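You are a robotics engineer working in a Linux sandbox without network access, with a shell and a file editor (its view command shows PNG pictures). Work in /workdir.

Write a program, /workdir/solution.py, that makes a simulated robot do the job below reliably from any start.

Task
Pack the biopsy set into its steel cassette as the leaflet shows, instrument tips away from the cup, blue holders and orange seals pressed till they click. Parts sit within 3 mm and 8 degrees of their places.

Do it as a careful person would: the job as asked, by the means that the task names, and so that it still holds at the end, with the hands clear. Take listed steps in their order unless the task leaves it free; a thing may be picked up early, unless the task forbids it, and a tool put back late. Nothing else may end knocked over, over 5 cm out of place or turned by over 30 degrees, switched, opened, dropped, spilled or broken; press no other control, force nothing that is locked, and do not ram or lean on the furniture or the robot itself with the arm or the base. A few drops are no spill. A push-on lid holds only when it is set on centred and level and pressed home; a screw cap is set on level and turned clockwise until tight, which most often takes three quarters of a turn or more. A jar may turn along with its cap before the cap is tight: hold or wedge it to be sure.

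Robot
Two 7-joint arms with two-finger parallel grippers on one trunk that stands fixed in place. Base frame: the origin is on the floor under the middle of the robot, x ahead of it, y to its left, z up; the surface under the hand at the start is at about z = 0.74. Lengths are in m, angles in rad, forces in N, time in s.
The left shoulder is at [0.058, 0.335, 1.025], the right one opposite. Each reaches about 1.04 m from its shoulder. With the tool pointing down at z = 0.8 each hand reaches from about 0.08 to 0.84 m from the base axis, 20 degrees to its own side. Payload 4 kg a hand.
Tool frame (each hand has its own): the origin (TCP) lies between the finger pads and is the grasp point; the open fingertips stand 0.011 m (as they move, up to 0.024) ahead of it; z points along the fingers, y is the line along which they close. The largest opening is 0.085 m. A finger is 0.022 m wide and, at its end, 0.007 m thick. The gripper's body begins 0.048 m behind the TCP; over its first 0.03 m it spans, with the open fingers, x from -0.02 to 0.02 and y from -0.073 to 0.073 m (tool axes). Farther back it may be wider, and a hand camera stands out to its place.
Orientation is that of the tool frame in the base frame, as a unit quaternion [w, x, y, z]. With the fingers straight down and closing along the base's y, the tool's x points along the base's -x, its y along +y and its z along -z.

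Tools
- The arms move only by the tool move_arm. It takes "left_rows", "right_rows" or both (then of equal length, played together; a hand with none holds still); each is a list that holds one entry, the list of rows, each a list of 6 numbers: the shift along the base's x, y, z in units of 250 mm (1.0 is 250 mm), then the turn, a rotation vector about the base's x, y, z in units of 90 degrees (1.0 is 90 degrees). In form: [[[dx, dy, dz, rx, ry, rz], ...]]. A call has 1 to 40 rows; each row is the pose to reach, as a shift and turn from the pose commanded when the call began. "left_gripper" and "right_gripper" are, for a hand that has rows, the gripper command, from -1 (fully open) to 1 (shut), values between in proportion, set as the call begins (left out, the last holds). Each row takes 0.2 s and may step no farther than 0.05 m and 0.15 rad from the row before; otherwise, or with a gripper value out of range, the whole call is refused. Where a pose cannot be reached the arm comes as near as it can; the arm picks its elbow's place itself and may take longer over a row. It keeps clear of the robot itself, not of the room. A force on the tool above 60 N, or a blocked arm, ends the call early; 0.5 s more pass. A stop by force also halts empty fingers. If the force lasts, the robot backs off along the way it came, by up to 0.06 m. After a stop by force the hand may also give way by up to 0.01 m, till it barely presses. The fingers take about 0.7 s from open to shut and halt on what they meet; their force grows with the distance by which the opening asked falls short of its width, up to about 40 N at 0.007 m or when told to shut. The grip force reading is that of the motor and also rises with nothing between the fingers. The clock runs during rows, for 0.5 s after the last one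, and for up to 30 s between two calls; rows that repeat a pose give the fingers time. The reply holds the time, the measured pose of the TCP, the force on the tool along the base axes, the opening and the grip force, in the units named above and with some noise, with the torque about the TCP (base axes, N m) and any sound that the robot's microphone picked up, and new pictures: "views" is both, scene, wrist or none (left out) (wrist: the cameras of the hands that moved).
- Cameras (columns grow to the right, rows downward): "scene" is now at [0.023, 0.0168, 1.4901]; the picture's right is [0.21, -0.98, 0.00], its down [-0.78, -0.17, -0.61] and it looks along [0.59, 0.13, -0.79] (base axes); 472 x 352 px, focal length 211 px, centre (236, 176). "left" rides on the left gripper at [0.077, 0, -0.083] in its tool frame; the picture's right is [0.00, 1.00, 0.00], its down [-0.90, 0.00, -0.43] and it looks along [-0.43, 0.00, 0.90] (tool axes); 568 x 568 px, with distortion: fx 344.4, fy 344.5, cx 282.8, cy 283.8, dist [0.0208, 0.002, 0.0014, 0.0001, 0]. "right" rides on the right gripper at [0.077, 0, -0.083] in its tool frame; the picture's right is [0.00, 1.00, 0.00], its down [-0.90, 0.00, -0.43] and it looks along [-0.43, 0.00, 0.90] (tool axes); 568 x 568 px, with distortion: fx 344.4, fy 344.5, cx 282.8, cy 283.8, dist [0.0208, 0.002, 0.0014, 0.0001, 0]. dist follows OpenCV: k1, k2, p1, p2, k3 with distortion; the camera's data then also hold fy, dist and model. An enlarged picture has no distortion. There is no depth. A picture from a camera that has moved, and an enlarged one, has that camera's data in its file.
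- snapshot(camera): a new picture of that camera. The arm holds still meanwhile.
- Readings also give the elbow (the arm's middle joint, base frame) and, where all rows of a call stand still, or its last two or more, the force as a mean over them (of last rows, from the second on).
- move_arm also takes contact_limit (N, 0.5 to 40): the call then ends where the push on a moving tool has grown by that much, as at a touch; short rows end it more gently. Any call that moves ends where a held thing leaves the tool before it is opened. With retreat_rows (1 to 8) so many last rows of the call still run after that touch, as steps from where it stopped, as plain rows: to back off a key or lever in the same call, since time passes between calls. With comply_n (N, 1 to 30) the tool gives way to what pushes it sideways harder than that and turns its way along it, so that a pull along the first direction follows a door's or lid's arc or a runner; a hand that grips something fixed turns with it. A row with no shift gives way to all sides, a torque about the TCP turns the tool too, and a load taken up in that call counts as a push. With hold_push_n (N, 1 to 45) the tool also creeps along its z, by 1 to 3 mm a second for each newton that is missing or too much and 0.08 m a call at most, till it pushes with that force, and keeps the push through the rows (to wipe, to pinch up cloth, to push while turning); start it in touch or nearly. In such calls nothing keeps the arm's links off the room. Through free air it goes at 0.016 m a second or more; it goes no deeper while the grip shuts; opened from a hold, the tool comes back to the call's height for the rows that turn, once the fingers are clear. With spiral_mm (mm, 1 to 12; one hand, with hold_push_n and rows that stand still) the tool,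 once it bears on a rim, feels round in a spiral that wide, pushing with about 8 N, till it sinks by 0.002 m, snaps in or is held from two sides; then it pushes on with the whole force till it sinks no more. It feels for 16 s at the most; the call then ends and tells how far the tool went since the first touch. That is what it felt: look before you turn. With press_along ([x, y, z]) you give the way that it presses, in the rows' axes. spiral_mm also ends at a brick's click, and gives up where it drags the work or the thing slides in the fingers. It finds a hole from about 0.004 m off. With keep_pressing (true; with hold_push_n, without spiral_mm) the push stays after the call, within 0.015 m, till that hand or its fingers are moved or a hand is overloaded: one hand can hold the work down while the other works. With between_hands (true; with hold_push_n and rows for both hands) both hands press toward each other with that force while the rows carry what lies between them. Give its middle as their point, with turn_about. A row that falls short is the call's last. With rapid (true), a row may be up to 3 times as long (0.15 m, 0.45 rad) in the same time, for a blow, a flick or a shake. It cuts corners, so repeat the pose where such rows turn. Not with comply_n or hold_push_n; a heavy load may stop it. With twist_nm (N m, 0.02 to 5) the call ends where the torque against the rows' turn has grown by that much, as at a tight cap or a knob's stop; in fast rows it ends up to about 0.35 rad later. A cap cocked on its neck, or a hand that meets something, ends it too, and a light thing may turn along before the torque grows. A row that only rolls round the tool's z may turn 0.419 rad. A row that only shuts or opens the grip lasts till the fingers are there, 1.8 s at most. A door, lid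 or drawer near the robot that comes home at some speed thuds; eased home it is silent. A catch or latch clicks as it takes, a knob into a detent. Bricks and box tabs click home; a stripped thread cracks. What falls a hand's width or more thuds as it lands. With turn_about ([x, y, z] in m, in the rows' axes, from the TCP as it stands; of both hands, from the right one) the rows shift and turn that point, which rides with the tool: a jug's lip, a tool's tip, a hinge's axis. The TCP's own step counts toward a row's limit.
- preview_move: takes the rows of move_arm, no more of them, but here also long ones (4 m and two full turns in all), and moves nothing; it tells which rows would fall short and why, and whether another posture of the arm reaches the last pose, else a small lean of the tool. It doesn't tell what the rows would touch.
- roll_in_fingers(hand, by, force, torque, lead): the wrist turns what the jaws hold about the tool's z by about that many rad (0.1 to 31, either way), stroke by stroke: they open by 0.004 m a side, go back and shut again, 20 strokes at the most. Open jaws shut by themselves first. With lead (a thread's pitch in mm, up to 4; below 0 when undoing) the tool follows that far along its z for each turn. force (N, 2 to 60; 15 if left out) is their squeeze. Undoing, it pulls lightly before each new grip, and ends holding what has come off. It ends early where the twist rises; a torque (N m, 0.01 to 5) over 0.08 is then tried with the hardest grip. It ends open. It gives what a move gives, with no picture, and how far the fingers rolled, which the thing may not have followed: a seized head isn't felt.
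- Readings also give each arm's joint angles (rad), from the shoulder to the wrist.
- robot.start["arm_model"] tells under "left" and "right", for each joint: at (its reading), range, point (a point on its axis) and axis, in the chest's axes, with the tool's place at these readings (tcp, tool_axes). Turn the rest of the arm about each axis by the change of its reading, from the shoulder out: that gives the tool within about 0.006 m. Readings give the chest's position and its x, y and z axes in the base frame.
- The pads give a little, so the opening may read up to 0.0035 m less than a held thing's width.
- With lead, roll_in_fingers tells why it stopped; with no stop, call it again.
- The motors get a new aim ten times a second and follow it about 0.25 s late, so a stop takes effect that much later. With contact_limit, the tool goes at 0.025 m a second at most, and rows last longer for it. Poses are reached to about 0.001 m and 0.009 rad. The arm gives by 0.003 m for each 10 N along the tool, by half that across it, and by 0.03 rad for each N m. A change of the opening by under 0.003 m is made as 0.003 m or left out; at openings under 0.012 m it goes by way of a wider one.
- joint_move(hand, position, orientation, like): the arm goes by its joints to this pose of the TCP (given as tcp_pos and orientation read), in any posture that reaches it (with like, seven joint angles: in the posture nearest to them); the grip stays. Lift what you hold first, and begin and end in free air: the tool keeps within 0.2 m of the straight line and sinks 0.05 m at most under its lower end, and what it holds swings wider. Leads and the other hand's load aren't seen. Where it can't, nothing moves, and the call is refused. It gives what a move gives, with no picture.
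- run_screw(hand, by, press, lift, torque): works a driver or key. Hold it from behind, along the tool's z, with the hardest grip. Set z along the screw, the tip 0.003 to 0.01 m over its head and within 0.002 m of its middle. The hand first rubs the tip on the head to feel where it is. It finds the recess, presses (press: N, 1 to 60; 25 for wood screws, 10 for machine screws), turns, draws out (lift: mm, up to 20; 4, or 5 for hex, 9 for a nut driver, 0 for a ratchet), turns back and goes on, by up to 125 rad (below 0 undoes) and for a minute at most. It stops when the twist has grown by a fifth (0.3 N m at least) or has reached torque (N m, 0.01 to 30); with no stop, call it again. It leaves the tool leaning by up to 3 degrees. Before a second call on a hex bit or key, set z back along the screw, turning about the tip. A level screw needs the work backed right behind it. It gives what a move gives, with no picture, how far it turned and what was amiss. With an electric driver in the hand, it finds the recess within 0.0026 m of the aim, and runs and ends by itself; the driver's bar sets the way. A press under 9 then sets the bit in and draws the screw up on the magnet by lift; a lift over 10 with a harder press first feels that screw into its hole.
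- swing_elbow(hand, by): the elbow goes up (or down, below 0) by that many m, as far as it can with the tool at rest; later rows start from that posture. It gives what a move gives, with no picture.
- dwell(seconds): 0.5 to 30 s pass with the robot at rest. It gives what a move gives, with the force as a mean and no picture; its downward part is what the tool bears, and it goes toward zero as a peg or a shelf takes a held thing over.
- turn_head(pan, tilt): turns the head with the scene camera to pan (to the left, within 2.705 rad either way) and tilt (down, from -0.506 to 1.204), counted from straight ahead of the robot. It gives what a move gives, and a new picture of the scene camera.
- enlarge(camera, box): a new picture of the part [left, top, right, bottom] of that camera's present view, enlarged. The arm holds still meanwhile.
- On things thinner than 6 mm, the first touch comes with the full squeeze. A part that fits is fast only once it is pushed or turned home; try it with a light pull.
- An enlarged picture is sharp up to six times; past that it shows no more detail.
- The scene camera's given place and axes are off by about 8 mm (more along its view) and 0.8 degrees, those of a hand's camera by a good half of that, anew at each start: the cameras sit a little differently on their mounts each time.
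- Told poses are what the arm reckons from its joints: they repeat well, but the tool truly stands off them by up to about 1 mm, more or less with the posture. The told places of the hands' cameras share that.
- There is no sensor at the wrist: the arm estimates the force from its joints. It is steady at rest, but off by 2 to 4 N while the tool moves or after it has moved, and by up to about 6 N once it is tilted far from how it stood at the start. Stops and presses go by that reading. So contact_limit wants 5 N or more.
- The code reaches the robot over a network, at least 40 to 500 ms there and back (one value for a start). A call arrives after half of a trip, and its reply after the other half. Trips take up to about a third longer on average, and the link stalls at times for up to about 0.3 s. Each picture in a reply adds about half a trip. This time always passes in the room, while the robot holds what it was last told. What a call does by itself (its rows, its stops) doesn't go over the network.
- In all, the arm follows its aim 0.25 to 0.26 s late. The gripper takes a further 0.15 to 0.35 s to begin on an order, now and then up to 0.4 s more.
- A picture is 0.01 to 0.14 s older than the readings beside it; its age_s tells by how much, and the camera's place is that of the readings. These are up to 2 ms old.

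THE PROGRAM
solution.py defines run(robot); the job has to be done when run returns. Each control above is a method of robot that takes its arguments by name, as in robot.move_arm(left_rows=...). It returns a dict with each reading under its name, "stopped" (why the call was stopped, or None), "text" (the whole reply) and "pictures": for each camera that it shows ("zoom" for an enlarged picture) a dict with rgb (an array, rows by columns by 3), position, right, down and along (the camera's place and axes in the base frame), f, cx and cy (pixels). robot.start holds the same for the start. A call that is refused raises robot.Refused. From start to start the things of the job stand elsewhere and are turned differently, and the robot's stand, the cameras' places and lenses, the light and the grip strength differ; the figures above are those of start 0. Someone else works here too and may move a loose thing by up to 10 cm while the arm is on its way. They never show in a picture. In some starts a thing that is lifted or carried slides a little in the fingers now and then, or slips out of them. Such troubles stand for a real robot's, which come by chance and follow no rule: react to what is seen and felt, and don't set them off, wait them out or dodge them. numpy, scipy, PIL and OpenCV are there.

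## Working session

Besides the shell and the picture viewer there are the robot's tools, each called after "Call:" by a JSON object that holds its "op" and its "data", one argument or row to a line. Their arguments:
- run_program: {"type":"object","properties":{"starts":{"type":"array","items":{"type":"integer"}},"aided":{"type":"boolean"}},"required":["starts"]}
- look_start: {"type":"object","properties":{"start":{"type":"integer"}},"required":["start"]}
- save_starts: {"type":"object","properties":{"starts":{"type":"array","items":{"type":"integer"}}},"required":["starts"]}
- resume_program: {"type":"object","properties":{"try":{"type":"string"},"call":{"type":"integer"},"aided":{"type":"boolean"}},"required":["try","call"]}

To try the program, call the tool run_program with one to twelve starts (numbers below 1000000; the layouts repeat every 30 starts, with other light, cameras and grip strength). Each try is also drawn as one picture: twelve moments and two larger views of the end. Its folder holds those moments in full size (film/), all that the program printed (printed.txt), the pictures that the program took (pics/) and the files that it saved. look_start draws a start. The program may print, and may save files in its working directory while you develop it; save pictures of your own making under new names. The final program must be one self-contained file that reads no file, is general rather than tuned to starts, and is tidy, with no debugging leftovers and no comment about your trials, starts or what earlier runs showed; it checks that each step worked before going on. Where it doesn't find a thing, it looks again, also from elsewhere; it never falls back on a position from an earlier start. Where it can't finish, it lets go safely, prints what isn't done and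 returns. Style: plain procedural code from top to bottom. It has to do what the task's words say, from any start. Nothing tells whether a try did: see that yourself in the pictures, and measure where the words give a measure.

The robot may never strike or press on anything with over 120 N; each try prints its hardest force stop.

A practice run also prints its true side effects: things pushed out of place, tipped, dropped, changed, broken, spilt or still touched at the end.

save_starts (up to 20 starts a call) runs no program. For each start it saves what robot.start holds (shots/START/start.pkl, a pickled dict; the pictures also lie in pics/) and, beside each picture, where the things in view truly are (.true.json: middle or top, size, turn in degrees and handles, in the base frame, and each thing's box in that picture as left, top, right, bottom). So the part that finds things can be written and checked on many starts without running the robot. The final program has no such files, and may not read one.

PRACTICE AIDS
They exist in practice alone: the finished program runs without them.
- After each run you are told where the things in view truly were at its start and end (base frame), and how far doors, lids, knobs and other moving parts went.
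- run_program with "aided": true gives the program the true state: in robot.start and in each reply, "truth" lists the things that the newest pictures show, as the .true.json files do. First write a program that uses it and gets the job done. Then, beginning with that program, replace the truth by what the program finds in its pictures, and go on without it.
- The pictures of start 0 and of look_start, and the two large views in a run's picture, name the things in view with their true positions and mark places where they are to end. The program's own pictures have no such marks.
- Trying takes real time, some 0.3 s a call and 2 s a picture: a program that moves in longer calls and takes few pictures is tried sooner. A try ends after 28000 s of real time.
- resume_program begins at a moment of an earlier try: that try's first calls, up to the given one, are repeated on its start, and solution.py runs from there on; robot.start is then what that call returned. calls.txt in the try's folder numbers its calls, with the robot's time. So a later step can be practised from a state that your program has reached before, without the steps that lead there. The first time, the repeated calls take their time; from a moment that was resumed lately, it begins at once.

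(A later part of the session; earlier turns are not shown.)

Call:
{"op": "run_program", "data": {
  "starts": [240,241,242,243,244,245,246,247,248,257,259,251],
  "aided": true
}}

```text
start 240: the program ran to its end; ended at 1357 s after 811 calls; force stops 0; side effects: none; picture: runs/047_start240/film.png
truly, at the start (base frame, m): ball probe middle [0.568, 0.304, 0.765], turned 180.0 degrees; blunt obturator middle [0.568, 0.372, 0.765], turned 180.0 degrees; tissue tamper middle [0.568, 0.27, 0.765], turned 180.0 degrees; depth gauge middle [0.567, 0.339, 0.765], turned -180.0 degrees; white guide bush middle [0.698, -0.125, 0.762], turned -74.0 degrees; black guide bush middle [0.688, -0.179, 0.762], turned -104.0 degrees; pink guide bush middle [0.44, -0.068, 0.754], turned -98.0 degrees; small steel cup middle [0.536, -0.139, 0.762], turned -21.0 degrees; steam indicator vial middle [0.555, -0.226, 0.756], turned 132.0 degrees; cassette lid middle [0.552, 0.1, 0.766], turned -90.0 degrees; notched silicone bar middle [0.585, 0.497, 0.746], turned -177.0 degrees; notched silicone bar middle [0.703, 0.387, 0.754], turned -51.0 degrees; silicone guide block middle [0.772, -0.184, 0.755], turned -132.0 degrees; tamper seal middle [0.477, -0.087, 0.756], turned 2.0 degrees; tamper seal middle [0.618, -0.276, 0.748], turned 166.0 degrees; biopsy set board middle [0.635, 0.1, 0.755], turned -90.0 degrees
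truly, at the end (base frame, m): ball probe middle [0.671, 0.143, 0.769], turned -90.0 degrees; blunt obturator middle [0.7, 0.144, 0.769], turned -90.0 degrees; tissue tamper middle [0.73, 0.143, 0.769], turned -91.0 degrees; depth gauge middle [0.76, 0.143, 0.769], turned -90.0 degrees; white guide bush middle [0.666, 0.014, 0.771], turned -89.0 degrees; black guide bush middle [0.69, 0.013, 0.771], turned -98.0 degrees; pink guide bush middle [0.716, 0.013, 0.771], turned 112.0 degrees; small steel cup middle [0.757, 0.025, 0.766], turned 3.0 degrees; steam indicator vial middle [0.694, 0.049, 0.768], turned 148.0 degrees; cassette lid middle [0.714, 0.099, 0.798], turned -90.0 degrees; notched silicone bar middle [0.715, 0.177, 0.764], turned -91.0 degrees; notched silicone bar middle [0.715, 0.093, 0.764], turned 90.0 degrees; silicone guide block middle [0.69, 0.013, 0.76], turned -90.0 degrees; tamper seal middle [0.714, -0.031, 0.8], turned -113.0 degrees
Mishap with the bar: it slipped out of the fingers
Mishap with the pink bush: it slipped out of the fingers
The set is packed and sealed.

start 241: the program ran to its end; ended at 1331 s after 722 calls; force stops 0; side effects: none; picture: runs/047_start241/film.png
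truly, at the start (base frame, m): ball probe middle [0.518, 0.204, 0.765], turned 180.0 degrees; blunt obturator middle [0.518, 0.272, 0.765], turned 180.0 degrees; tissue tamper middle [0.518, 0.17, 0.765], turned 180.0 degrees; depth gauge middle [0.517, 0.239, 0.765], turned -180.0 degrees; white guide bush middle [0.637, -0.269, 0.762], turned -70.0 degrees; black guide bush middle [0.698, -0.305, 0.746], turned 3.0 degrees; pink guide bush middle [0.388, 0.012, 0.754], turned 171.0 degrees; small steel cup middle [0.645, -0.189, 0.762], turned -73.0 degrees; steam indicator vial middle [0.469, -0.241, 0.764], turned 176.0 degrees; cassette lid middle [0.502, 0.0, 0.766], turned -90.0 degrees; notched silicone bar middle [0.407, 0.241, 0.752], turned 180.0 degrees; notched silicone bar middle [0.689, 0.246, 0.754], turned 140.0 degrees; silicone guide block middle [0.695, -0.255, 0.755], turned -90.0 degrees; tamper seal middle [0.834, -0.301, 0.748], turned -116.0 degrees; tamper seal middle [0.531, -0.271, 0.756], turned -179.0 degrees; biopsy set board middle [0.585, 0.0, 0.755], turned -90.0 degrees
truly, at the end (base frame, m): ball probe middle [0.62, 0.044, 0.769], turned -91.0 degrees; blunt obturator middle [0.651, 0.043, 0.769], turned -90.0 degrees; tissue tamper middle [0.68, 0.044, 0.769], turned -91.0 degrees; depth gauge middle [0.71, 0.043, 0.769], turned -90.0 degrees; white guide bush middle [0.616, -0.085, 0.772], turned -68.0 degrees; pink guide bush middle [0.665, -0.086, 0.771], turned 82.0 degrees; small steel cup middle [0.707, -0.074, 0.766], turned -43.0 degrees; steam indicator vial middle [0.645, -0.05, 0.768], turned -154.0 degrees; cassette lid middle [0.665, 0.0, 0.798], turned -90.0 degrees; notched silicone bar middle [0.665,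 -0.006, 0.764], turned 90.0 degrees; notched silicone bar middle [0.665, 0.078, 0.764], turned 90.0 degrees; silicone guide block middle [0.64, -0.086, 0.76], turned -90.0 degrees; tamper seal middle [0.664, -0.13, 0.8], turned -151.0 degrees
The set is packed and sealed.

start 242: the program ran to its end; ended at 1322 s after 777 calls; force stops 0; side effects: none; picture: runs/047_start242/film.png
truly, at the start (base frame, m): ball probe middle [0.518, 0.254, 0.765], turned 180.0 degrees; blunt obturator middle [0.518, 0.322, 0.765], turned 180.0 degrees; tissue tamper middle [0.518, 0.22, 0.765], turned 180.0 degrees; depth gauge middle [0.517, 0.289, 0.765], turned -180.0 degrees; white guide bush middle [0.61, -0.175, 0.762], turned -90.0 degrees; black guide bush middle [0.571, -0.251, 0.754], turned -171.0 degrees; pink guide bush middle [0.492, -0.274, 0.754], turned -139.0 degrees; small steel cup middle [0.835, -0.27, 0.754], turned 22.0 degrees; steam indicator vial middle [0.753, -0.218, 0.764], turned 77.0 degrees; cassette lid middle [0.502, 0.05, 0.766], turned -90.0 degrees; notched silicone bar middle [0.629, 0.365, 0.752], turned 90.0 degrees; notched silicone bar middle [0.495, 0.462, 0.746], turned -69.0 degrees; silicone guide block middle [0.695, -0.205, 0.755], turned -90.0 degrees; tamper seal middle [0.399, -0.072, 0.748], turned -176.0 degrees; tamper seal middle [0.465, -0.33, 0.748], turned 138.0 degrees; biopsy set board middle [0.585, 0.05, 0.755], turned -90.0 degrees
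truly, at the end (base frame, m): ball probe middle [0.62, 0.094, 0.769], turned -90.0 degrees; blunt obturator middle [0.651, 0.093, 0.769], turned -90.0 degrees; tissue tamper middle [0.681, 0.094, 0.769], turned -90.0 degrees; depth gauge middle [0.709, 0.094, 0.769], turned -90.0 degrees; white guide bush middle [0.616, -0.036, 0.771], turned -112.0 degrees; black guide bush middle [0.641, -0.036, 0.771], turned 176.0 degrees; pink guide bush middle [0.666, -0.036, 0.771], turned 170.0 degrees; small steel cup middle [0.707, -0.024, 0.766], turned 14.0 degrees; cassette lid middle [0.665, 0.05, 0.798], turned -90.0 degrees; notched silicone bar middle [0.665, 0.044, 0.764], turned 90.0 degrees; notched silicone bar middle [0.665, 0.128, 0.764], turned 90.0 degrees; silicone guide block middle [0.641, -0.036, 0.76], turned -90.0 degrees; tamper seal middle [0.664, -0.08, 0.8], turned -106.0 degrees
Mishap with the bar: it is no longer there
Mishap with the red probe: it slipped out of the fingers
Mishap with the cup: it slipped out of the fingers
The set is packed and sealed.

start 243: the program ran to its end; ended at 1355 s after 706 calls; force stops 0; side effects: none; picture: runs/047_start243/film.png
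truly, at the start (base frame, m): ball probe middle [0.518, 0.204, 0.765], turned 180.0 degrees; blunt obturator middle [0.518, 0.272, 0.765], turned 180.0 degrees; tissue tamper middle [0.518, 0.17, 0.765], turned 180.0 degrees; depth gauge middle [0.517, 0.239, 0.765], turned -180.0 degrees; white guide bush middle [0.655, -0.22, 0.762], turned -35.0 degrees; black guide bush middle [0.69, -0.297, 0.754], turned 59.0 degrees; pink guide bush middle [0.404, -0.171, 0.754], turned -131.0 degrees; small steel cup middle [0.723, -0.177, 0.762], turned 75.0 degrees; steam indicator vial middle [0.4, -0.026, 0.756], turned -43.0 degrees; cassette lid middle [0.502, 0.0, 0.766], turned -90.0 degrees; notched silicone bar middle [0.389, 0.154, 0.746], turned -8.0 degrees; notched silicone bar middle [0.657, 0.301, 0.753], turned 90.0 degrees; silicone guide block middle [0.695, -0.255, 0.755], turned -90.0 degrees; tamper seal middle [0.545, -0.33, 0.748], turned 43.0 degrees; tamper seal middle [0.565, -0.379, 0.748], turned 127.0 degrees; biopsy set board middle [0.585, 0.0, 0.755], turned -90.0 degrees
truly, at the end (base frame, m): ball probe middle [0.619, 0.043, 0.769], turned -90.0 degrees; blunt obturator middle [0.651, 0.043, 0.769], turned -90.0 degrees; tissue tamper middle [0.68, 0.043, 0.769], turned -90.0 degrees; depth gauge middle [0.71, 0.043, 0.769], turned -90.0 degrees; white guide bush middle [0.617, -0.086, 0.771], turned -53.0 degrees; black guide bush middle [0.642, -0.086, 0.771], turned 84.0 degrees; pink guide bush middle [0.667, -0.086, 0.771], turned 127.0 degrees; small steel cup middle [0.706, -0.074, 0.766], turned 75.0 degrees; steam indicator vial middle [0.646, -0.05, 0.768], turned 34.0 degrees; cassette lid middle [0.665, 0.0, 0.798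], turned -90.0 degrees; notched silicone bar middle [0.665, 0.078, 0.764], turned 90.0 degrees; notched silicone bar middle [0.665, -0.006, 0.764], turned -90.0 degrees; silicone guide block middle [0.641, -0.086, 0.76], turned -90.0 degrees; tamper seal middle [0.665, -0.13, 0.8], turned 104.0 degrees
The set is packed and sealed.

start 244: the program ran to its end; ended at 1266 s after 692 calls; force stops 0; side effects: none; picture: runs/047_start244/film.png
truly, at the start (base frame, m): ball probe middle [0.568, 0.254, 0.765], turned 180.0 degrees; blunt obturator middle [0.568, 0.322, 0.765], turned 180.0 degrees; tissue tamper middle [0.568, 0.22, 0.765], turned 180.0 degrees; depth gauge middle [0.567, 0.289, 0.765], turned -180.0 degrees; white guide bush middle [0.66, -0.175, 0.762], turned -90.0 degrees; black guide bush middle [0.675, -0.231, 0.762], turned 171.0 degrees; pink guide bush middle [0.566, -0.312, 0.754], turned -18.0 degrees; small steel cup middle [0.862, -0.29, 0.754], turned 47.0 degrees; steam indicator vial middle [0.448, 0.056, 0.756], turned 50.0 degrees; cassette lid middle [0.552, 0.05, 0.766], turned -90.0 degrees; notched silicone bar middle [0.572, 0.425, 0.746], turned -6.0 degrees; notched silicone bar middle [0.784, 0.424, 0.746], turned -34.0 degrees; silicone guide block middle [0.745, -0.205, 0.755], turned -90.0 degrees; tamper seal middle [0.438, 0.175, 0.748], turned -148.0 degrees; tamper seal middle [0.434, -0.144, 0.748], turned -118.0 degrees; biopsy set board middle [0.635, 0.05, 0.755], turned -90.0 degrees
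truly, at the end (base frame, m): ball probe middle [0.67, 0.094, 0.769], turned -91.0 degrees; blunt obturator middle [0.699, 0.094, 0.769], turned -90.0 degrees; tissue tamper middle [0.73, 0.095, 0.769], turned -90.0 degrees; depth gauge middle [0.76, 0.094, 0.769], turned -90.0 degrees; white guide bush middle [0.666, -0.035, 0.771], turned -110.0 degrees; black guide bush middle [0.691, -0.035, 0.771], turned 172.0 degrees; pink guide bush middle [0.716, -0.035, 0.771], turned 10.0 degrees; small steel cup middle [0.757, -0.023, 0.766], turned 46.0 degrees; steam indicator vial middle [0.695, 0.001, 0.768], turned 36.0 degrees; cassette lid middle [0.715, 0.05, 0.798], turned -90.0 degrees; notched silicone bar middle [0.715, 0.129, 0.764], turned 90.0 degrees; notched silicone bar middle [0.715, 0.045, 0.764], turned 89.0 degrees; silicone guide block middle [0.69, -0.035, 0.76], turned -90.0 degrees; tamper seal middle [0.715, 0.181, 0.8], turned 111.0 degrees; tamper seal middle [0.714, -0.079, 0.8], turned -16.0 degrees
The set is packed and sealed.

start 245: the program ran to its end; ended at 1277 s after 743 calls; force stops 0; side effects: none; picture: runs/047_start245/film.png
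truly, at the start (base frame, m): ball probe middle [0.568, 0.154, 0.765], turned 180.0 degrees; blunt obturator middle [0.568, 0.222, 0.765], turned 180.0 degrees; tissue tamper middle [0.568, 0.12, 0.765], turned 180.0 degrees; depth gauge middle [0.567, 0.189, 0.765], turned -180.0 degrees; white guide bush middle [0.69, -0.337, 0.762], turned -84.0 degrees; black guide bush middle [0.66, -0.315, 0.762], turned -90.0 degrees; pink guide bush middle [0.669, -0.397, 0.754], turned 132.0 degrees; small steel cup middle [0.555, -0.423, 0.754], turned -179.0 degrees; steam indicator vial middle [0.451, -0.183, 0.756], turned -163.0 degrees; cassette lid middle [0.552, -0.05, 0.766], turned -90.0 degrees; notched silicone bar middle [0.628, 0.343, 0.746], turned -17.0 degrees; notched silicone bar middle [0.833, 0.28, 0.746], turned 102.0 degrees; silicone guide block middle [0.745, -0.305, 0.755], turned -90.0 degrees; tamper seal middle [0.692, -0.438, 0.748], turned -162.0 degrees; tamper seal middle [0.473, -0.357, 0.748], turned 148.0 degrees; biopsy set board middle [0.635, -0.05, 0.755], turned -90.0 degrees
truly, at the end (base frame, m): ball probe middle [0.67, -0.006, 0.769], turned -90.0 degrees; blunt obturator middle [0.701, -0.007, 0.769], turned -91.0 degrees; tissue tamper middle [0.73, -0.007, 0.769], turned -90.0 degrees; depth gauge middle [0.761, -0.007, 0.769], turned -90.0 degrees; white guide bush middle [0.666, -0.136, 0.771], turned -65.0 degrees; black guide bush middle [0.691, -0.136, 0.771], turned -78.0 degrees; pink guide bush middle [0.715, -0.136, 0.771], turned 133.0 degrees; small steel cup middle [0.757, -0.124, 0.766], turned 151.0 degrees; steam indicator vial middle [0.695, -0.1, 0.768], turned -133.0 degrees; cassette lid middle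 [0.714, -0.05, 0.798], turned -90.0 degrees; notched silicone bar middle [0.715, -0.056, 0.764], turned 90.0 degrees; notched silicone bar middle [0.715, 0.028, 0.764], turned -90.0 degrees; silicone guide block middle [0.69, -0.136, 0.76], turned -90.0 degrees; tamper seal middle [0.714, -0.18, 0.8], turned 140.0 degrees
Mishap with the bar: it has slid in the fingers
Mishap with the seal: it is no longer there
The set is packed and sealed.

start 246: the program ran to its end; ended at 1514 s after 729 calls; force stops 0; side effects: none; picture: runs/047_start246/film.png
truly, at the start (base frame, m): ball probe middle [0.468, 0.104, 0.765], turned 180.0 degrees; blunt obturator middle [0.468, 0.172, 0.765], turned 180.0 degrees; tissue tamper middle [0.468, 0.07, 0.765], turned 180.0 degrees; depth gauge middle [0.467, 0.139, 0.765], turned -180.0 degrees; white guide bush middle [0.56, -0.325, 0.762], turned -90.0 degrees; black guide bush middle [0.56, -0.365, 0.762], turned -90.0 degrees; pink guide bush middle [0.668, -0.459, 0.754], turned -77.0 degrees; small steel cup middle [0.443, -0.499, 0.754], turned -86.0 degrees; steam indicator vial middle [0.716, -0.221, 0.756], turned -80.0 degrees; cassette lid middle [0.452, -0.1, 0.766], turned -90.0 degrees; notched silicone bar middle [0.659, 0.107, 0.754], turned -51.0 degrees; notched silicone bar middle [0.426, 0.284, 0.746], turned 26.0 degrees; silicone guide block middle [0.645, -0.355, 0.755], turned -90.0 degrees; tamper seal middle [0.342, -0.371, 0.749], turned -94.0 degrees; tamper seal middle [0.588, -0.469, 0.748], turned -125.0 degrees; biopsy set board middle [0.535, -0.1, 0.755], turned -90.0 degrees
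truly, at the end (base frame, m): ball probe middle [0.57, -0.056, 0.769], turned -90.0 degrees; blunt obturator middle [0.599, -0.057, 0.769], turned -90.0 degrees; tissue tamper middle [0.629, -0.056, 0.769], turned -90.0 degrees; depth gauge middle [0.66, -0.056, 0.769], turned -90.0 degrees; white guide bush middle [0.566, -0.186, 0.771], turned -113.0 degrees; black guide bush middle [0.59, -0.186, 0.771], turned -52.0 degrees; pink guide bush middle [0.616, -0.186, 0.771], turned -53.0 degrees; small steel cup middle [0.657, -0.174, 0.766], turned 17.0 degrees; steam indicator vial middle [0.595, -0.15, 0.768], turned -92.0 degrees; cassette lid middle [0.615, -0.099, 0.798], turned -91.0 degrees; notched silicone bar middle [0.615, -0.106, 0.764], turned 89.0 degrees; notched silicone bar middle [0.615, -0.022, 0.764], turned 90.0 degrees; silicone guide block middle [0.59, -0.186, 0.76], turned -90.0 degrees; tamper seal middle [0.614, -0.23, 0.8], turned -159.0 degrees
The set is packed and sealed.

start 247: the program ran to its end; ended at 1182 s after 716 calls; force stops 0; side effects: none; picture: runs/047_start247/film.png
truly, at the start (base frame, m): ball probe middle [0.568, 0.304, 0.765], turned 180.0 degrees; blunt obturator middle [0.568, 0.372, 0.765], turned 180.0 degrees; tissue tamper middle [0.568, 0.27, 0.765], turned 180.0 degrees; depth gauge middle [0.567, 0.339, 0.765], turned -180.0 degrees; white guide bush middle [0.66, -0.125, 0.762], turned -90.0 degrees; black guide bush middle [0.66, -0.165, 0.762], turned -90.0 degrees; pink guide bush middle [0.897, -0.194, 0.754], turned -115.0 degrees; small steel cup middle [0.789, -0.245, 0.754], turned 119.0 degrees; steam indicator vial middle [0.693, -0.294, 0.756], turned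 -24.0 degrees; cassette lid middle [0.552, 0.1, 0.766], turned -90.0 degrees; notched silicone bar middle [0.72, 0.418, 0.751], turned 90.0 degrees; notched silicone bar middle [0.725, 0.3, 0.759], turned -90.0 degrees; silicone guide block middle [0.745, -0.155, 0.755], turned -90.0 degrees; tamper seal middle [0.523, -0.177, 0.756], turned -159.0 degrees; tamper seal middle [0.71, -0.12, 0.756], turned 83.0 degrees; biopsy set board middle [0.635, 0.1, 0.755], turned -90.0 degrees
truly, at the end (base frame, m): ball probe middle [0.671, 0.144, 0.769], turned -90.0 degrees; blunt obturator middle [0.7, 0.144, 0.769], turned -90.0 degrees; tissue tamper middle [0.731, 0.144, 0.769], turned -90.0 degrees; depth gauge middle [0.759, 0.144, 0.769], turned -90.0 degrees; white guide bush middle [0.666, 0.014, 0.771], turned -114.0 degrees; black guide bush middle [0.691, 0.015, 0.771], turned -113.0 degrees; pink guide bush middle [0.716, 0.015, 0.771], turned -115.0 degrees; small steel cup middle [0.757, 0.027, 0.766], turned 134.0 degrees; steam indicator vial middle [0.695, 0.051, 0.768], turned 22.0 degrees; cassette lid middle [0.715, 0.1, 0.798], turned -90.0 degrees; notched silicone bar middle [0.715, 0.094, 0.764], turned -90.0 degrees; notched silicone bar middle [0.715, 0.178, 0.764], turned -90.0 degrees; silicone guide block middle [0.691, 0.014, 0.76], turned -90.0 degrees; tamper seal middle [0.714, -0.03, 0.8], turned 114.0 degrees
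Mishap with the block: it is no longer there
The set is packed and sealed.

start 248: the program ran to its end; ended at 1209 s after 697 calls; force stops 0; side effects: none; picture: runs/047_start248/film.png
truly, at the start (base frame, m): ball probe middle [0.568, 0.204, 0.765], turned 180.0 degrees; blunt obturator middle [0.568, 0.272, 0.765], turned 180.0 degrees; tissue tamper middle [0.568, 0.17, 0.765], turned 180.0 degrees; depth gauge middle [0.567, 0.239, 0.765], turned -180.0 degrees; white guide bush middle [0.66, -0.225, 0.762], turned -90.0 degrees; black guide bush middle [0.677, -0.286, 0.762], turned 125.0 degrees; pink guide bush middle [0.499, -0.32, 0.754], turned -31.0 degrees; small steel cup middle [0.709, -0.388, 0.754], turned 168.0 degrees; steam indicator vial middle [0.833, -0.303, 0.756], turned -50.0 degrees; cassette lid middle [0.552, 0.0, 0.766], turned -90.0 degrees; notched silicone bar middle [0.751, 0.213, 0.754], turned -107.0 degrees; notched silicone bar middle [0.711, 0.37, 0.746], turned 25.0 degrees; silicone guide block middle [0.739, -0.231, 0.755], turned -94.0 degrees; tamper seal middle [0.447, -0.132, 0.748], turned 15.0 degrees; tamper seal middle [0.499, -0.277, 0.756], turned -155.0 degrees; biopsy set board middle [0.635, 0.0, 0.755], turned -90.0 degrees
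truly, at the end (base frame, m): ball probe middle [0.669, 0.044, 0.769], turned -90.0 degrees; blunt obturator middle [0.7, 0.044, 0.769], turned -90.0 degrees; tissue tamper middle [0.73, 0.044, 0.769], turned -90.0 degrees; depth gauge middle [0.76, 0.043, 0.769], turned -91.0 degrees; white guide bush middle [0.666, -0.085, 0.771], turned -113.0 degrees; pink guide bush middle [0.715, -0.086, 0.771], turned 39.0 degrees; small steel cup middle [0.756, -0.074, 0.766], turned -179.0 degrees; steam indicator vial middle [0.694, -0.05, 0.768], turned -34.0 degrees; cassette lid middle [0.714, 0.001, 0.798], turned -90.0 degrees; notched silicone bar middle [0.715, -0.006, 0.764], turned 90.0 degrees; notched silicone bar middle [0.715, 0.078, 0.764], turned 90.0 degrees; silicone guide block middle [0.69, -0.086, 0.76], turned -90.0 degrees; tamper seal middle [0.714, -0.13, 0.8], turned -11.0 degrees
The set is packed and sealed.

start 257: the program ran to its end; ended at 1319 s after 747 calls; force stops 0; side effects: none; picture: runs/047_start257/film.png
truly, at the start (base frame, m): ball probe middle [0.468, 0.204, 0.765], turned 180.0 degrees; blunt obturator middle [0.468, 0.272, 0.765], turned 180.0 degrees; tissue tamper middle [0.468, 0.17, 0.765], turned 180.0 degrees; depth gauge middle [0.467, 0.239, 0.765], turned -180.0 degrees; white guide bush middle [0.584, -0.229, 0.762], turned 77.0 degrees; black guide bush middle [0.56, -0.265, 0.762], turned -90.0 degrees; pink guide bush middle [0.642, -0.169, 0.762], turned -61.0 degrees; small steel cup middle [0.522, -0.378, 0.754], turned -37.0 degrees; steam indicator vial middle [0.348, -0.206, 0.756], turned -151.0 degrees; cassette lid middle [0.452, 0.0, 0.766], turned -90.0 degrees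; notched silicone bar middle [0.658, 0.273, 0.754], turned -152.0 degrees; notched silicone bar middle [0.625, 0.2, 0.759], turned -90.0 degrees; silicone guide block middle [0.665, -0.285, 0.755], turned 6.0 degrees; tamper seal middle [0.392, -0.335, 0.748], turned -72.0 degrees; tamper seal middle [0.714, -0.304, 0.748], turned 49.0 degrees; biopsy set board middle [0.535, 0.0, 0.755], turned -90.0 degrees
truly, at the end (base frame, m): ball probe middle [0.57, 0.044, 0.769], turned -90.0 degrees; blunt obturator middle [0.6, 0.044, 0.769], turned -90.0 degrees; tissue tamper middle [0.629, 0.043, 0.769], turned -90.0 degrees; depth gauge middle [0.66, 0.044, 0.769], turned -90.0 degrees; white guide bush middle [0.566, -0.085, 0.771], turned 67.0 degrees; black guide bush middle [0.591, -0.085, 0.771], turned -96.0 degrees; pink guide bush middle [0.615, -0.086, 0.771], turned -53.0 degrees; small steel cup middle [0.657, -0.073, 0.766], turned -82.0 degrees; steam indicator vial middle [0.595, -0.049, 0.768], turned -137.0 degrees; cassette lid middle [0.615, 0.0, 0.798], turned -90.0 degrees; notched silicone bar middle [0.615, 0.078, 0.764], turned 90.0 degrees; notched silicone bar middle [0.615, -0.006, 0.764], turned -90.0 degrees; silicone guide block middle [0.59, -0.086, 0.76], turned 90.0 degrees; tamper seal middle [0.614, -0.13, 0.8], turned 95.0 degrees
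Mishap with the seal: it slipped out of the fingers
The set is packed and sealed.

start 259: the program ran to its end; ended at 1209 s after 694 calls; force stops 0; side effects: none; picture: runs/047_start259/film.png
truly, at the start (base frame, m): ball probe middle [0.518, 0.204, 0.765], turned 180.0 degrees; blunt obturator middle [0.518, 0.272, 0.765], turned 180.0 degrees; tissue tamper middle [0.518, 0.17, 0.765], turned 180.0 degrees; depth gauge middle [0.517, 0.239, 0.765], turned -180.0 degrees; white guide bush middle [0.61, -0.225, 0.762], turned -90.0 degrees; black guide bush middle [0.61, -0.265, 0.762], turned -90.0 degrees; pink guide bush middle [0.755, -0.391, 0.754], turned 130.0 degrees; small steel cup middle [0.735, -0.341, 0.754], turned -18.0 degrees; steam indicator vial middle [0.386, 0.084, 0.756], turned 76.0 degrees; cassette lid middle [0.502, 0.0, 0.766], turned -90.0 degrees; notched silicone bar middle [0.765, 0.263, 0.753], turned 0.0 degrees; notched silicone bar middle [0.547, 0.362, 0.746], turned 58.0 degrees; silicone guide block middle [0.678, -0.227, 0.755], turned 126.0 degrees; tamper seal middle [0.423, -0.321, 0.748], turned -82.0 degrees; tamper seal middle [0.645, -0.334, 0.748], turned 141.0 degrees; biopsy set board middle [0.585, 0.0, 0.755], turned -90.0 degrees
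truly, at the end (base frame, m): ball probe middle [0.619, 0.043, 0.769], turned -90.0 degrees; blunt obturator middle [0.649, 0.044, 0.769], turned -90.0 degrees; tissue tamper middle [0.679, 0.043, 0.769], turned -90.0 degrees; depth gauge middle [0.71, 0.043, 0.769], turned -90.0 degrees; white guide bush middle [0.615, -0.086, 0.771], turned -113.0 degrees; black guide bush middle [0.64, -0.086, 0.771], turned -98.0 degrees; pink guide bush middle [0.665, -0.086, 0.771], turned 130.0 degrees; small steel cup middle [0.706, -0.074, 0.766], turned -3.0 degrees; steam indicator vial middle [0.645, -0.05, 0.768], turned 45.0 degrees; cassette lid middle [0.664, 0.0, 0.798], turned -90.0 degrees; notched silicone bar middle [0.665, 0.078, 0.764], turned -90.0 degrees; notched silicone bar middle [0.664, -0.006, 0.764], turned 90.0 degrees; silicone guide block middle [0.64, -0.086, 0.76], turned 90.0 degrees; tamper seal middle [0.664, -0.13, 0.8], turned 161.0 degrees
The set is packed and sealed.

start 251: the program ran to its end; ended at 1936 s after 956 calls; force stops 0; side effects: none; picture: runs/047_start251/film.png
truly, at the start (base frame, m): ball probe middle [0.518, 0.204, 0.765], turned 180.0 degrees; blunt obturator middle [0.518, 0.272, 0.765], turned 180.0 degrees; tissue tamper middle [0.518, 0.17, 0.765], turned 180.0 degrees; depth gauge middle [0.517, 0.239, 0.765], turned -180.0 degrees; white guide bush middle [0.699, -0.296, 0.754], turned -116.0 degrees; black guide bush middle [0.655, -0.307, 0.746], turned -13.0 degrees; pink guide bush middle [0.705, -0.171, 0.762], turned -41.0 degrees; small steel cup middle [0.581, -0.271, 0.762], turned -2.0 degrees; steam indicator vial middle [0.48, -0.323, 0.756], turned 107.0 degrees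; cassette lid middle [0.502, 0.0, 0.766], turned -90.0 degrees; notched silicone bar middle [0.576, 0.394, 0.746], turned 118.0 degrees; notched silicone bar middle [0.393, 0.131, 0.746], turned -2.0 degrees; silicone guide block middle [0.695, -0.255, 0.755], turned -90.0 degrees; tamper seal middle [0.663, -0.33, 0.748], turned 91.0 degrees; tamper seal middle [0.792, -0.224, 0.748], turned -4.0 degrees; biopsy set board middle [0.585, 0.0, 0.755], turned -90.0 degrees
truly, at the end (base frame, m): ball probe middle [0.62, 0.044, 0.769], turned -90.0 degrees; blunt obturator middle [0.65, 0.043, 0.769], turned -90.0 degrees; tissue tamper middle [0.68, 0.044, 0.769], turned -90.0 degrees; depth gauge middle [0.711, 0.044, 0.769], turned -91.0 degrees; white guide bush middle [0.616, -0.085, 0.771], turned -113.0 degrees; black guide bush middle [0.641, -0.086, 0.771], turned 53.0 degrees; pink guide bush middle [0.666, -0.085, 0.771], turned -53.0 degrees; small steel cup middle [0.706, -0.073, 0.766], turned -48.0 degrees; cassette lid middle [0.665, 0.0, 0.798], turned -90.0 degrees; notched silicone bar middle [0.665, -0.005, 0.764], turned 90.0 degrees; notched silicone bar middle [0.666, 0.079, 0.764], turned 90.0 degrees; silicone guide block middle [0.64, -0.085, 0.76], turned -90.0 degrees; tamper seal middle [0.664, -0.129, 0.8], turned 111.0 degrees; tamper seal middle [0.666, 0.131, 0.8], turned 28.0 degrees
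Mishap with the black bush: the fingers missed it
Mishap with the black bush: it is nowhere to be seen
Mishap with the black bush: the fingers missed it
Mishap with the black bush: the fingers missed it
Mishap with the black bush: it slipped out of the fingers
The set is packed and sealed.
```

```bash
cd /workdir && ls && cat build.sh && cat tb.sh && ./tb.sh 047_start251 "black" 12 1 | cut -c1-220 | head -150
```

```text
__pycache__
ask1.py
ast1.py
audit.py
ax1.py
ax2.py
ax3.py
ax4.py
bu1.py
bu2.py
bu3.py
bu4.py
bu5.py
bu6.py
build.sh
cal1.py
cal2.py
cal3.py
cal4.py
cal5.py
cam1.py
cam2.py
cas6.pkl
cb1.py
cb2.py
chk1.py
chk2.py
cq.py
cu10.py
cu7.py
cu8.py
cu9.py
cup1.py
cup2.py
cup3.py
cup4.py
cup5.py
d1.py
d2.py
d3.py
det1.py
dev.py
e.py
ed.py
emp.py
er1.py
ev.sh
ex1.py
ex2.py
ex3.py
ex4.py
final_candidate.py
fit1.py
fix10.py
fl1.py
gr1.py
gr2.py
h1.py
h2.py
h3.py
h4.py
hs.py
ih.py
ih1.py
ih2.py
ih3.py
ih4.py
inj.py
leaf1.py
leaf2.py
leaf3.py
lf1.py
lf2.py
lf3.py
lf4.py
lg.sh
lib0.py
lk1.py
ls1.py
m.png
m1.png
m2.png
mc.py
mc2.py
meas1.py
meas2.py
meas3.py
meas4.py
meas5.py
mkresume.py
mont.py
mv.py
off.py
ov.py
ov2.py
ov3.py
ph1.py
pics
pl4.py
pl5.py
pl6.py
plan1.py
plan2.py
plan3.py
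qd.py
rank.py
reg.py
reg2.py
regcmp.py
runs
rv.py
sc1.py
set1.py
shots
sl1.py
sl2.py
sl3.py
sl4.py
slide1.py
slips.py
sm.py
solution.py
src
src_022
src_023
src_024
src_025
src_026
src_027
src_029
src_033
src_034
src_044
src_047
st1.py
st2.py
st3.py
st4.py
st5.py
start0
stk.py
tab.py
tab2.py
tb.sh
tr.py
tune.py
tune2.py
us1.py
vm.py
vv.py
wb.py
wr.py
#!/bin/bash
cd /workdir
if [ "$1" = "-f" ]; then cat src/[a-s]_*.py src/z_run.py | grep -v '#D$' > solution.py
else cat src/[a-s]_*.py src/${1:-z_run.py} > solution.py; fi
python3 -m py_compile solution.py && wc -l solution.py
#!/bin/bash
# tb.sh run pattern before after
grep -v 'stock\|  cassette' runs/$1/log.txt | grep -B${3:-10} -A${4:-1} "TROUBLE $2" | sed 's/  */ /g; s/, /,/g; s/TRUE est-true/T/; s/the commanded pose.*//' | cut -c1-215
 889.6 142 settled [657.8,-294.0,746.3] [75.8,59.7,-81.3] T [-0.6,-1.1,1.3] yaw -12.0 tilt 90 (est 86.0)
 889.6 144 plan black bush 14.71 527 | take right g35 3.7 [661,-309,772,17,5,74] | place right g35 3.1 [465,-202,781,5,-5,90] | take right g16 1.1 [465,-223,775,37,37,-84] | place right g16 0.7 [660,-228,785,25,-32,
 889.6 144 opens 8
 906.7 144 r [673.0,-311.3,814.6] [16.5,4.7,74.2] err [0.7,0.1,-0.5] F [-0.6,-0.5,-1.5] w 0.0215 0.1
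 908.2 144 photo 88 right
 908.2 144 last look black bush 0.64 0.60 [1.4,0.2,-0.0] [-0.0,0.0,1.5] T [0.7,-0.8,1.2] yaw -12.0 tilt 90 (est 86.0)
 910.1 144 r [667.8,-308.8,792.7] [16.6,4.8,75.5] err [0.0,0.7,-0.2] F [0.3,-1.1,-0.4] w 0.0215 0.1
 911.5 144 r [667.8,-309.6,793.0] [16.6,4.8,75.5] err [0.0,0.4,0.0] F [0.1,-0.5,-0.4] w 0.0215 0.1
 914.1 144 r [662.3,-308.6,771.2] [16.5,5.1,75.5] err [0.0,-0.0,-0.4] F [-0.3,-0.4,0.3] w 0.0215 0.0
 915.8 144 r [664.5,-308.1,776.3] [16.3,4.7,75.5] err [2.2,0.5,4.7] F [1.0,-0.4,6.6] w 0.0 30.6
 917.6 144 r [664.6,-308.2,776.3] [16.2,4.7,75.5] err [2.3,0.4,4.7] F [-0.7,-0.5,-0.1] w 0.0218 0.0
 919.6 144 r [675.8,-310.5,820.0] [16.2,4.7,75.5] err [-0.0,0.6,0.2] F [-0.9,-1.2,-1.0] w 0.0218 0.1
 919.6 144 TROUBLE black bush the fingers missed it
 924.4 144 r [360.3,-519.6,1029.6] [1.2,4.6,-31.6] err [0.3,0.4,-0.4] F [-0.2,-1.1,-2.6] w 0.0218 0.0
--
1169.6 224 photo 119 left
1172.7 224 l [338.2,269.9,1017.5] [-1.7,-18.1,-13.1] err [-0.2,-0.8,-0.0] F [0.5,3.8,-2.2] w 0.085 0.1
1174.2 224 photo 120 left
1182.3 229 l [359.9,520.1,1030.2] [-1.5,4.8,31.3] err [-0.1,0.1,0.2] F [-1.0,1.3,-0.9] w 0.085 0.0
1186.0 229 r [636.4,-264.8,1017.7] [0.9,-18.0,6.7] err [-0.0,0.1,-0.6] F [-0.9,-1.0,-2.2] w 0.0846 0.0
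1187.5 229 photo 121 right
1190.8 229 r [639.5,-515.3,1017.7] [-2.4,-17.7,-17.1] err [0.4,-0.7,-0.6] F [-0.3,1.2,-1.8] w 0.0846 0.1
1192.4 229 photo 122 right
1195.9 229 r [344.6,-504.1,1018.3] [-5.1,-17.6,-30.8] err [0.4,0.2,-0.0] F [0.3,-0.1,-1.0] w 0.0846 0.1
1197.4 229 photo 123 right
1200.5 229 r [337.2,-270.4,1018.1] [2.1,-18.1,12.8] err [0.0,-0.2,-0.2] F [0.6,-0.3,-1.4] w 0.0846 0.1
1202.1 229 photo 124 right
1202.1 233 TROUBLE black bush it is nowhere to be seen
1210.3 233 r [614.3,-375.4,869.2] [-0.3,-13.0,-4.0] err [-0.0,-0.7,-0.6] F [0.6,-0.6,-2.4] w 0.0846 0.1
--
1215.8 235 examine black bush 0.65/0 0.65/1 [661.8,-293.8,743.9] [74.3,56.2,-82.7] T [-0.9,-1.8,-0.3] yaw -23.0 tilt 86 (est 82.9)
1215.8 238 settled [661.8,-293.9,745.9] [73.1,56.5,-84.2] T [-0.9,-1.8,2.0] yaw -23.0 tilt 86 (est 81.9)
1215.8 240 plan black bush 14.18 463 | take right g36 3.2 [665,-307,772,-9,15,-106] | place right g36 3.1 [665,-201,781,5,5,-90] | take right g16 1.1 [665,-222,775,37,37,-84] | place right g16 0.7 [660,-228,785,25,-
1215.8 240 opens 8
1227.8 240 r [676.1,-310.5,815.0] [-8.8,15.1,-106.3] err [-0.1,-0.5,-0.7] F [-0.2,-0.2,-1.1] w 0.0215 0.0
1229.2 240 photo 127 right
1229.2 240 last look black bush 0.61 0.64 [0.2,-0.3,-0.1] [-0.0,0.0,1.1] T [-0.8,-2.1,1.9] yaw -23.0 tilt 86 (est 81.9)
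1231.2 240 r [670.6,-308.5,793.3] [-8.9,15.0,-105.3] err [-0.0,-0.0,-0.1] F [0.4,0.0,-0.3] w 0.0215 0.0
1233.8 240 r [665.5,-306.8,771.6] [-8.9,15.0,-105.3] err [0.2,0.0,-0.7] F [-1.5,-1.1,-1.7] w 0.0215 0.1
1235.4 240 r [666.5,-306.6,775.1] [-8.8,14.8,-105.3] err [1.2,0.2,2.8] F [-0.6,-1.3,2.9] w 0.0 30.8
1237.2 240 r [666.5,-306.6,775.1] [-8.9,14.9,-105.3] err [1.2,0.2,2.8] F [-0.9,-1.4,-2.2] w 0.0218 0.1
1239.2 240 r [677.8,-310.8,817.3] [-8.9,14.9,-105.3] err [0.3,-0.9,-1.3] F [1.6,0.0,-2.5] w 0.0218 0.1
1239.2 240 TROUBLE black bush the fingers missed it
1243.7 240 r [616.4,-374.5,872.4] [-0.7,-13.0,-4.1] err [-0.3,0.5,1.3] F [0.5,0.2,-0.9] w 0.085 0.0
--
1249.3 242 examine black bush 0.60/0 0.60/1 [661.9,-293.8,745.0] [79.0,57.7,-83.7] T [-0.4,-1.6,-0.0] yaw -16.0 tilt 90 (est 86.4)
1249.3 245 settled [661.5,-293.6,746.3] [78.1,57.9,-83.8] T [-0.7,-1.4,1.3] yaw -16.0 tilt 90 (est 86.0)
1249.3 247 plan black bush 14.96 527 | take right g34 4.0 [665,-304,772,10,13,72] | place right g34 3.0 [475,-220,781,2,4,-45] | take right g16 1.1 [457,-202,775,-56,23,125] | place right g16 0.7 [660,-228,785,25,-3
1249.3 247 opens 8
1260.3 247 r [675.6,-307.3,815.8] [10.5,12.9,72.0] err [-0.6,0.7,0.6] F [-0.6,0.0,0.3] w 0.0211 0.1
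1261.9 247 photo 130 right
1261.9 247 last look black bush 0.70 0.59 [1.3,0.7,-0.1] [0.0,0.0,1.0] T [0.5,-0.7,1.2] yaw -16.0 tilt 90 (est 86.0)
1263.8 247 r [671.5,-305.0,793.3] [10.2,12.8,73.0] err [-0.2,0.2,0.4] F [0.6,0.0,-1.5] w 0.0211 0.0
1266.3 247 r [665.8,-303.3,771.9] [10.2,12.8,73.0] err [-0.5,0.2,0.5] F [-0.4,-1.3,0.3] w 0.0211 0.0
1267.8 247 r [667.2,-303.7,774.8] [10.1,12.7,73.1] err [0.9,-0.2,3.4] F [0.6,-1.6,3.1] w 0.0 32.1
1269.4 247 r [666.4,-303.4,772.6] [10.5,13.1,73.0] err [0.1,0.1,1.2] F [-0.8,-1.9,-0.1] w 0.0207 0.1
1271.5 247 r [677.6,-306.2,816.8] [10.5,13.1,73.1] err [0.2,0.8,0.7] F [0.1,-0.5,-0.1] w 0.0207 0.2
1271.5 247 TROUBLE black bush the fingers missed it
1275.4 247 r [612.7,-376.3,870.8] [-0.7,-13.3,-4.6] err [-0.2,-0.3,0.9] F [0.6,-2.0,-1.2] w 0.085 0.1
--
1293.1 254 r [670.0,-308.6,814.8] [-13.8,11.6,-109.0] err [-0.5,-0.1,-0.5] F [0.5,-0.4,-1.5] w 0.0211 0.0
1294.6 254 photo 133 right
1294.6 254 last look black bush 0.76 0.76 [0.6,0.9,-0.1] [-0.1,0.0,1.0] T [-0.9,-1.2,1.3] yaw -18.0 tilt 90 (est 85.9)
1296.5 254 r [664.6,-305.4,792.8] [-14.1,11.5,-108.0] err [-0.8,-0.1,-0.2] F [0.4,-1.5,-1.6] w 0.0211 0.0
1298.0 254 r [666.0,-305.5,793.1] [-14.1,11.5,-108.0] err [0.2,-0.3,0.0] F [0.0,-1.0,-1.0] w 0.0211 0.1
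1299.4 254 r [666.0,-305.5,793.2] [-14.1,11.5,-108.0] err [0.6,-0.4,0.2] F [0.0,-1.1,-1.0] w 0.0211 0.1
1300.8 254 r [664.8,-305.3,793.2] [-14.1,11.5,-108.0] err [-0.3,-0.3,0.4] F [0.3,-0.4,-1.1] w 0.0211 0.2
1303.4 254 r [659.5,-302.8,771.7] [-14.1,11.5,-108.0] err [-0.2,0.2,0.2] F [0.1,-0.9,-0.5] w 0.0211 0.0
1305.0 254 r [659.6,-302.7,772.2] [-14.1,11.5,-108.0] err [-0.1,0.3,0.7] F [0.1,-0.4,0.2] w 0.009 40.6
1306.6 254 r [659.6,-303.1,802.0] [-14.1,11.4,-108.0] err [-0.1,-0.1,0.5] F [-1.3,-1.3,-0.8] w 0.009 40.8
1307.7 254 r [661.9,-256.1,810.8] [-10.6,4.7,-102.0] err [-3.2,-59.0,-9.7] F [-0.4,-1.3,-0.2] w 0.0 29.9 stopped in row 2 (right hand): the held thing left the tool; 
1307.7 254 LOST black bush
1307.7 254 TROUBLE black bush it slipped out of the fingers
1312.1 254 r [631.0,-323.2,893.4] [0.0,-13.2,0.9] err [0.4,0.4,-0.1] F [0.1,1.4,-2.4] w 0.085 0.1
```

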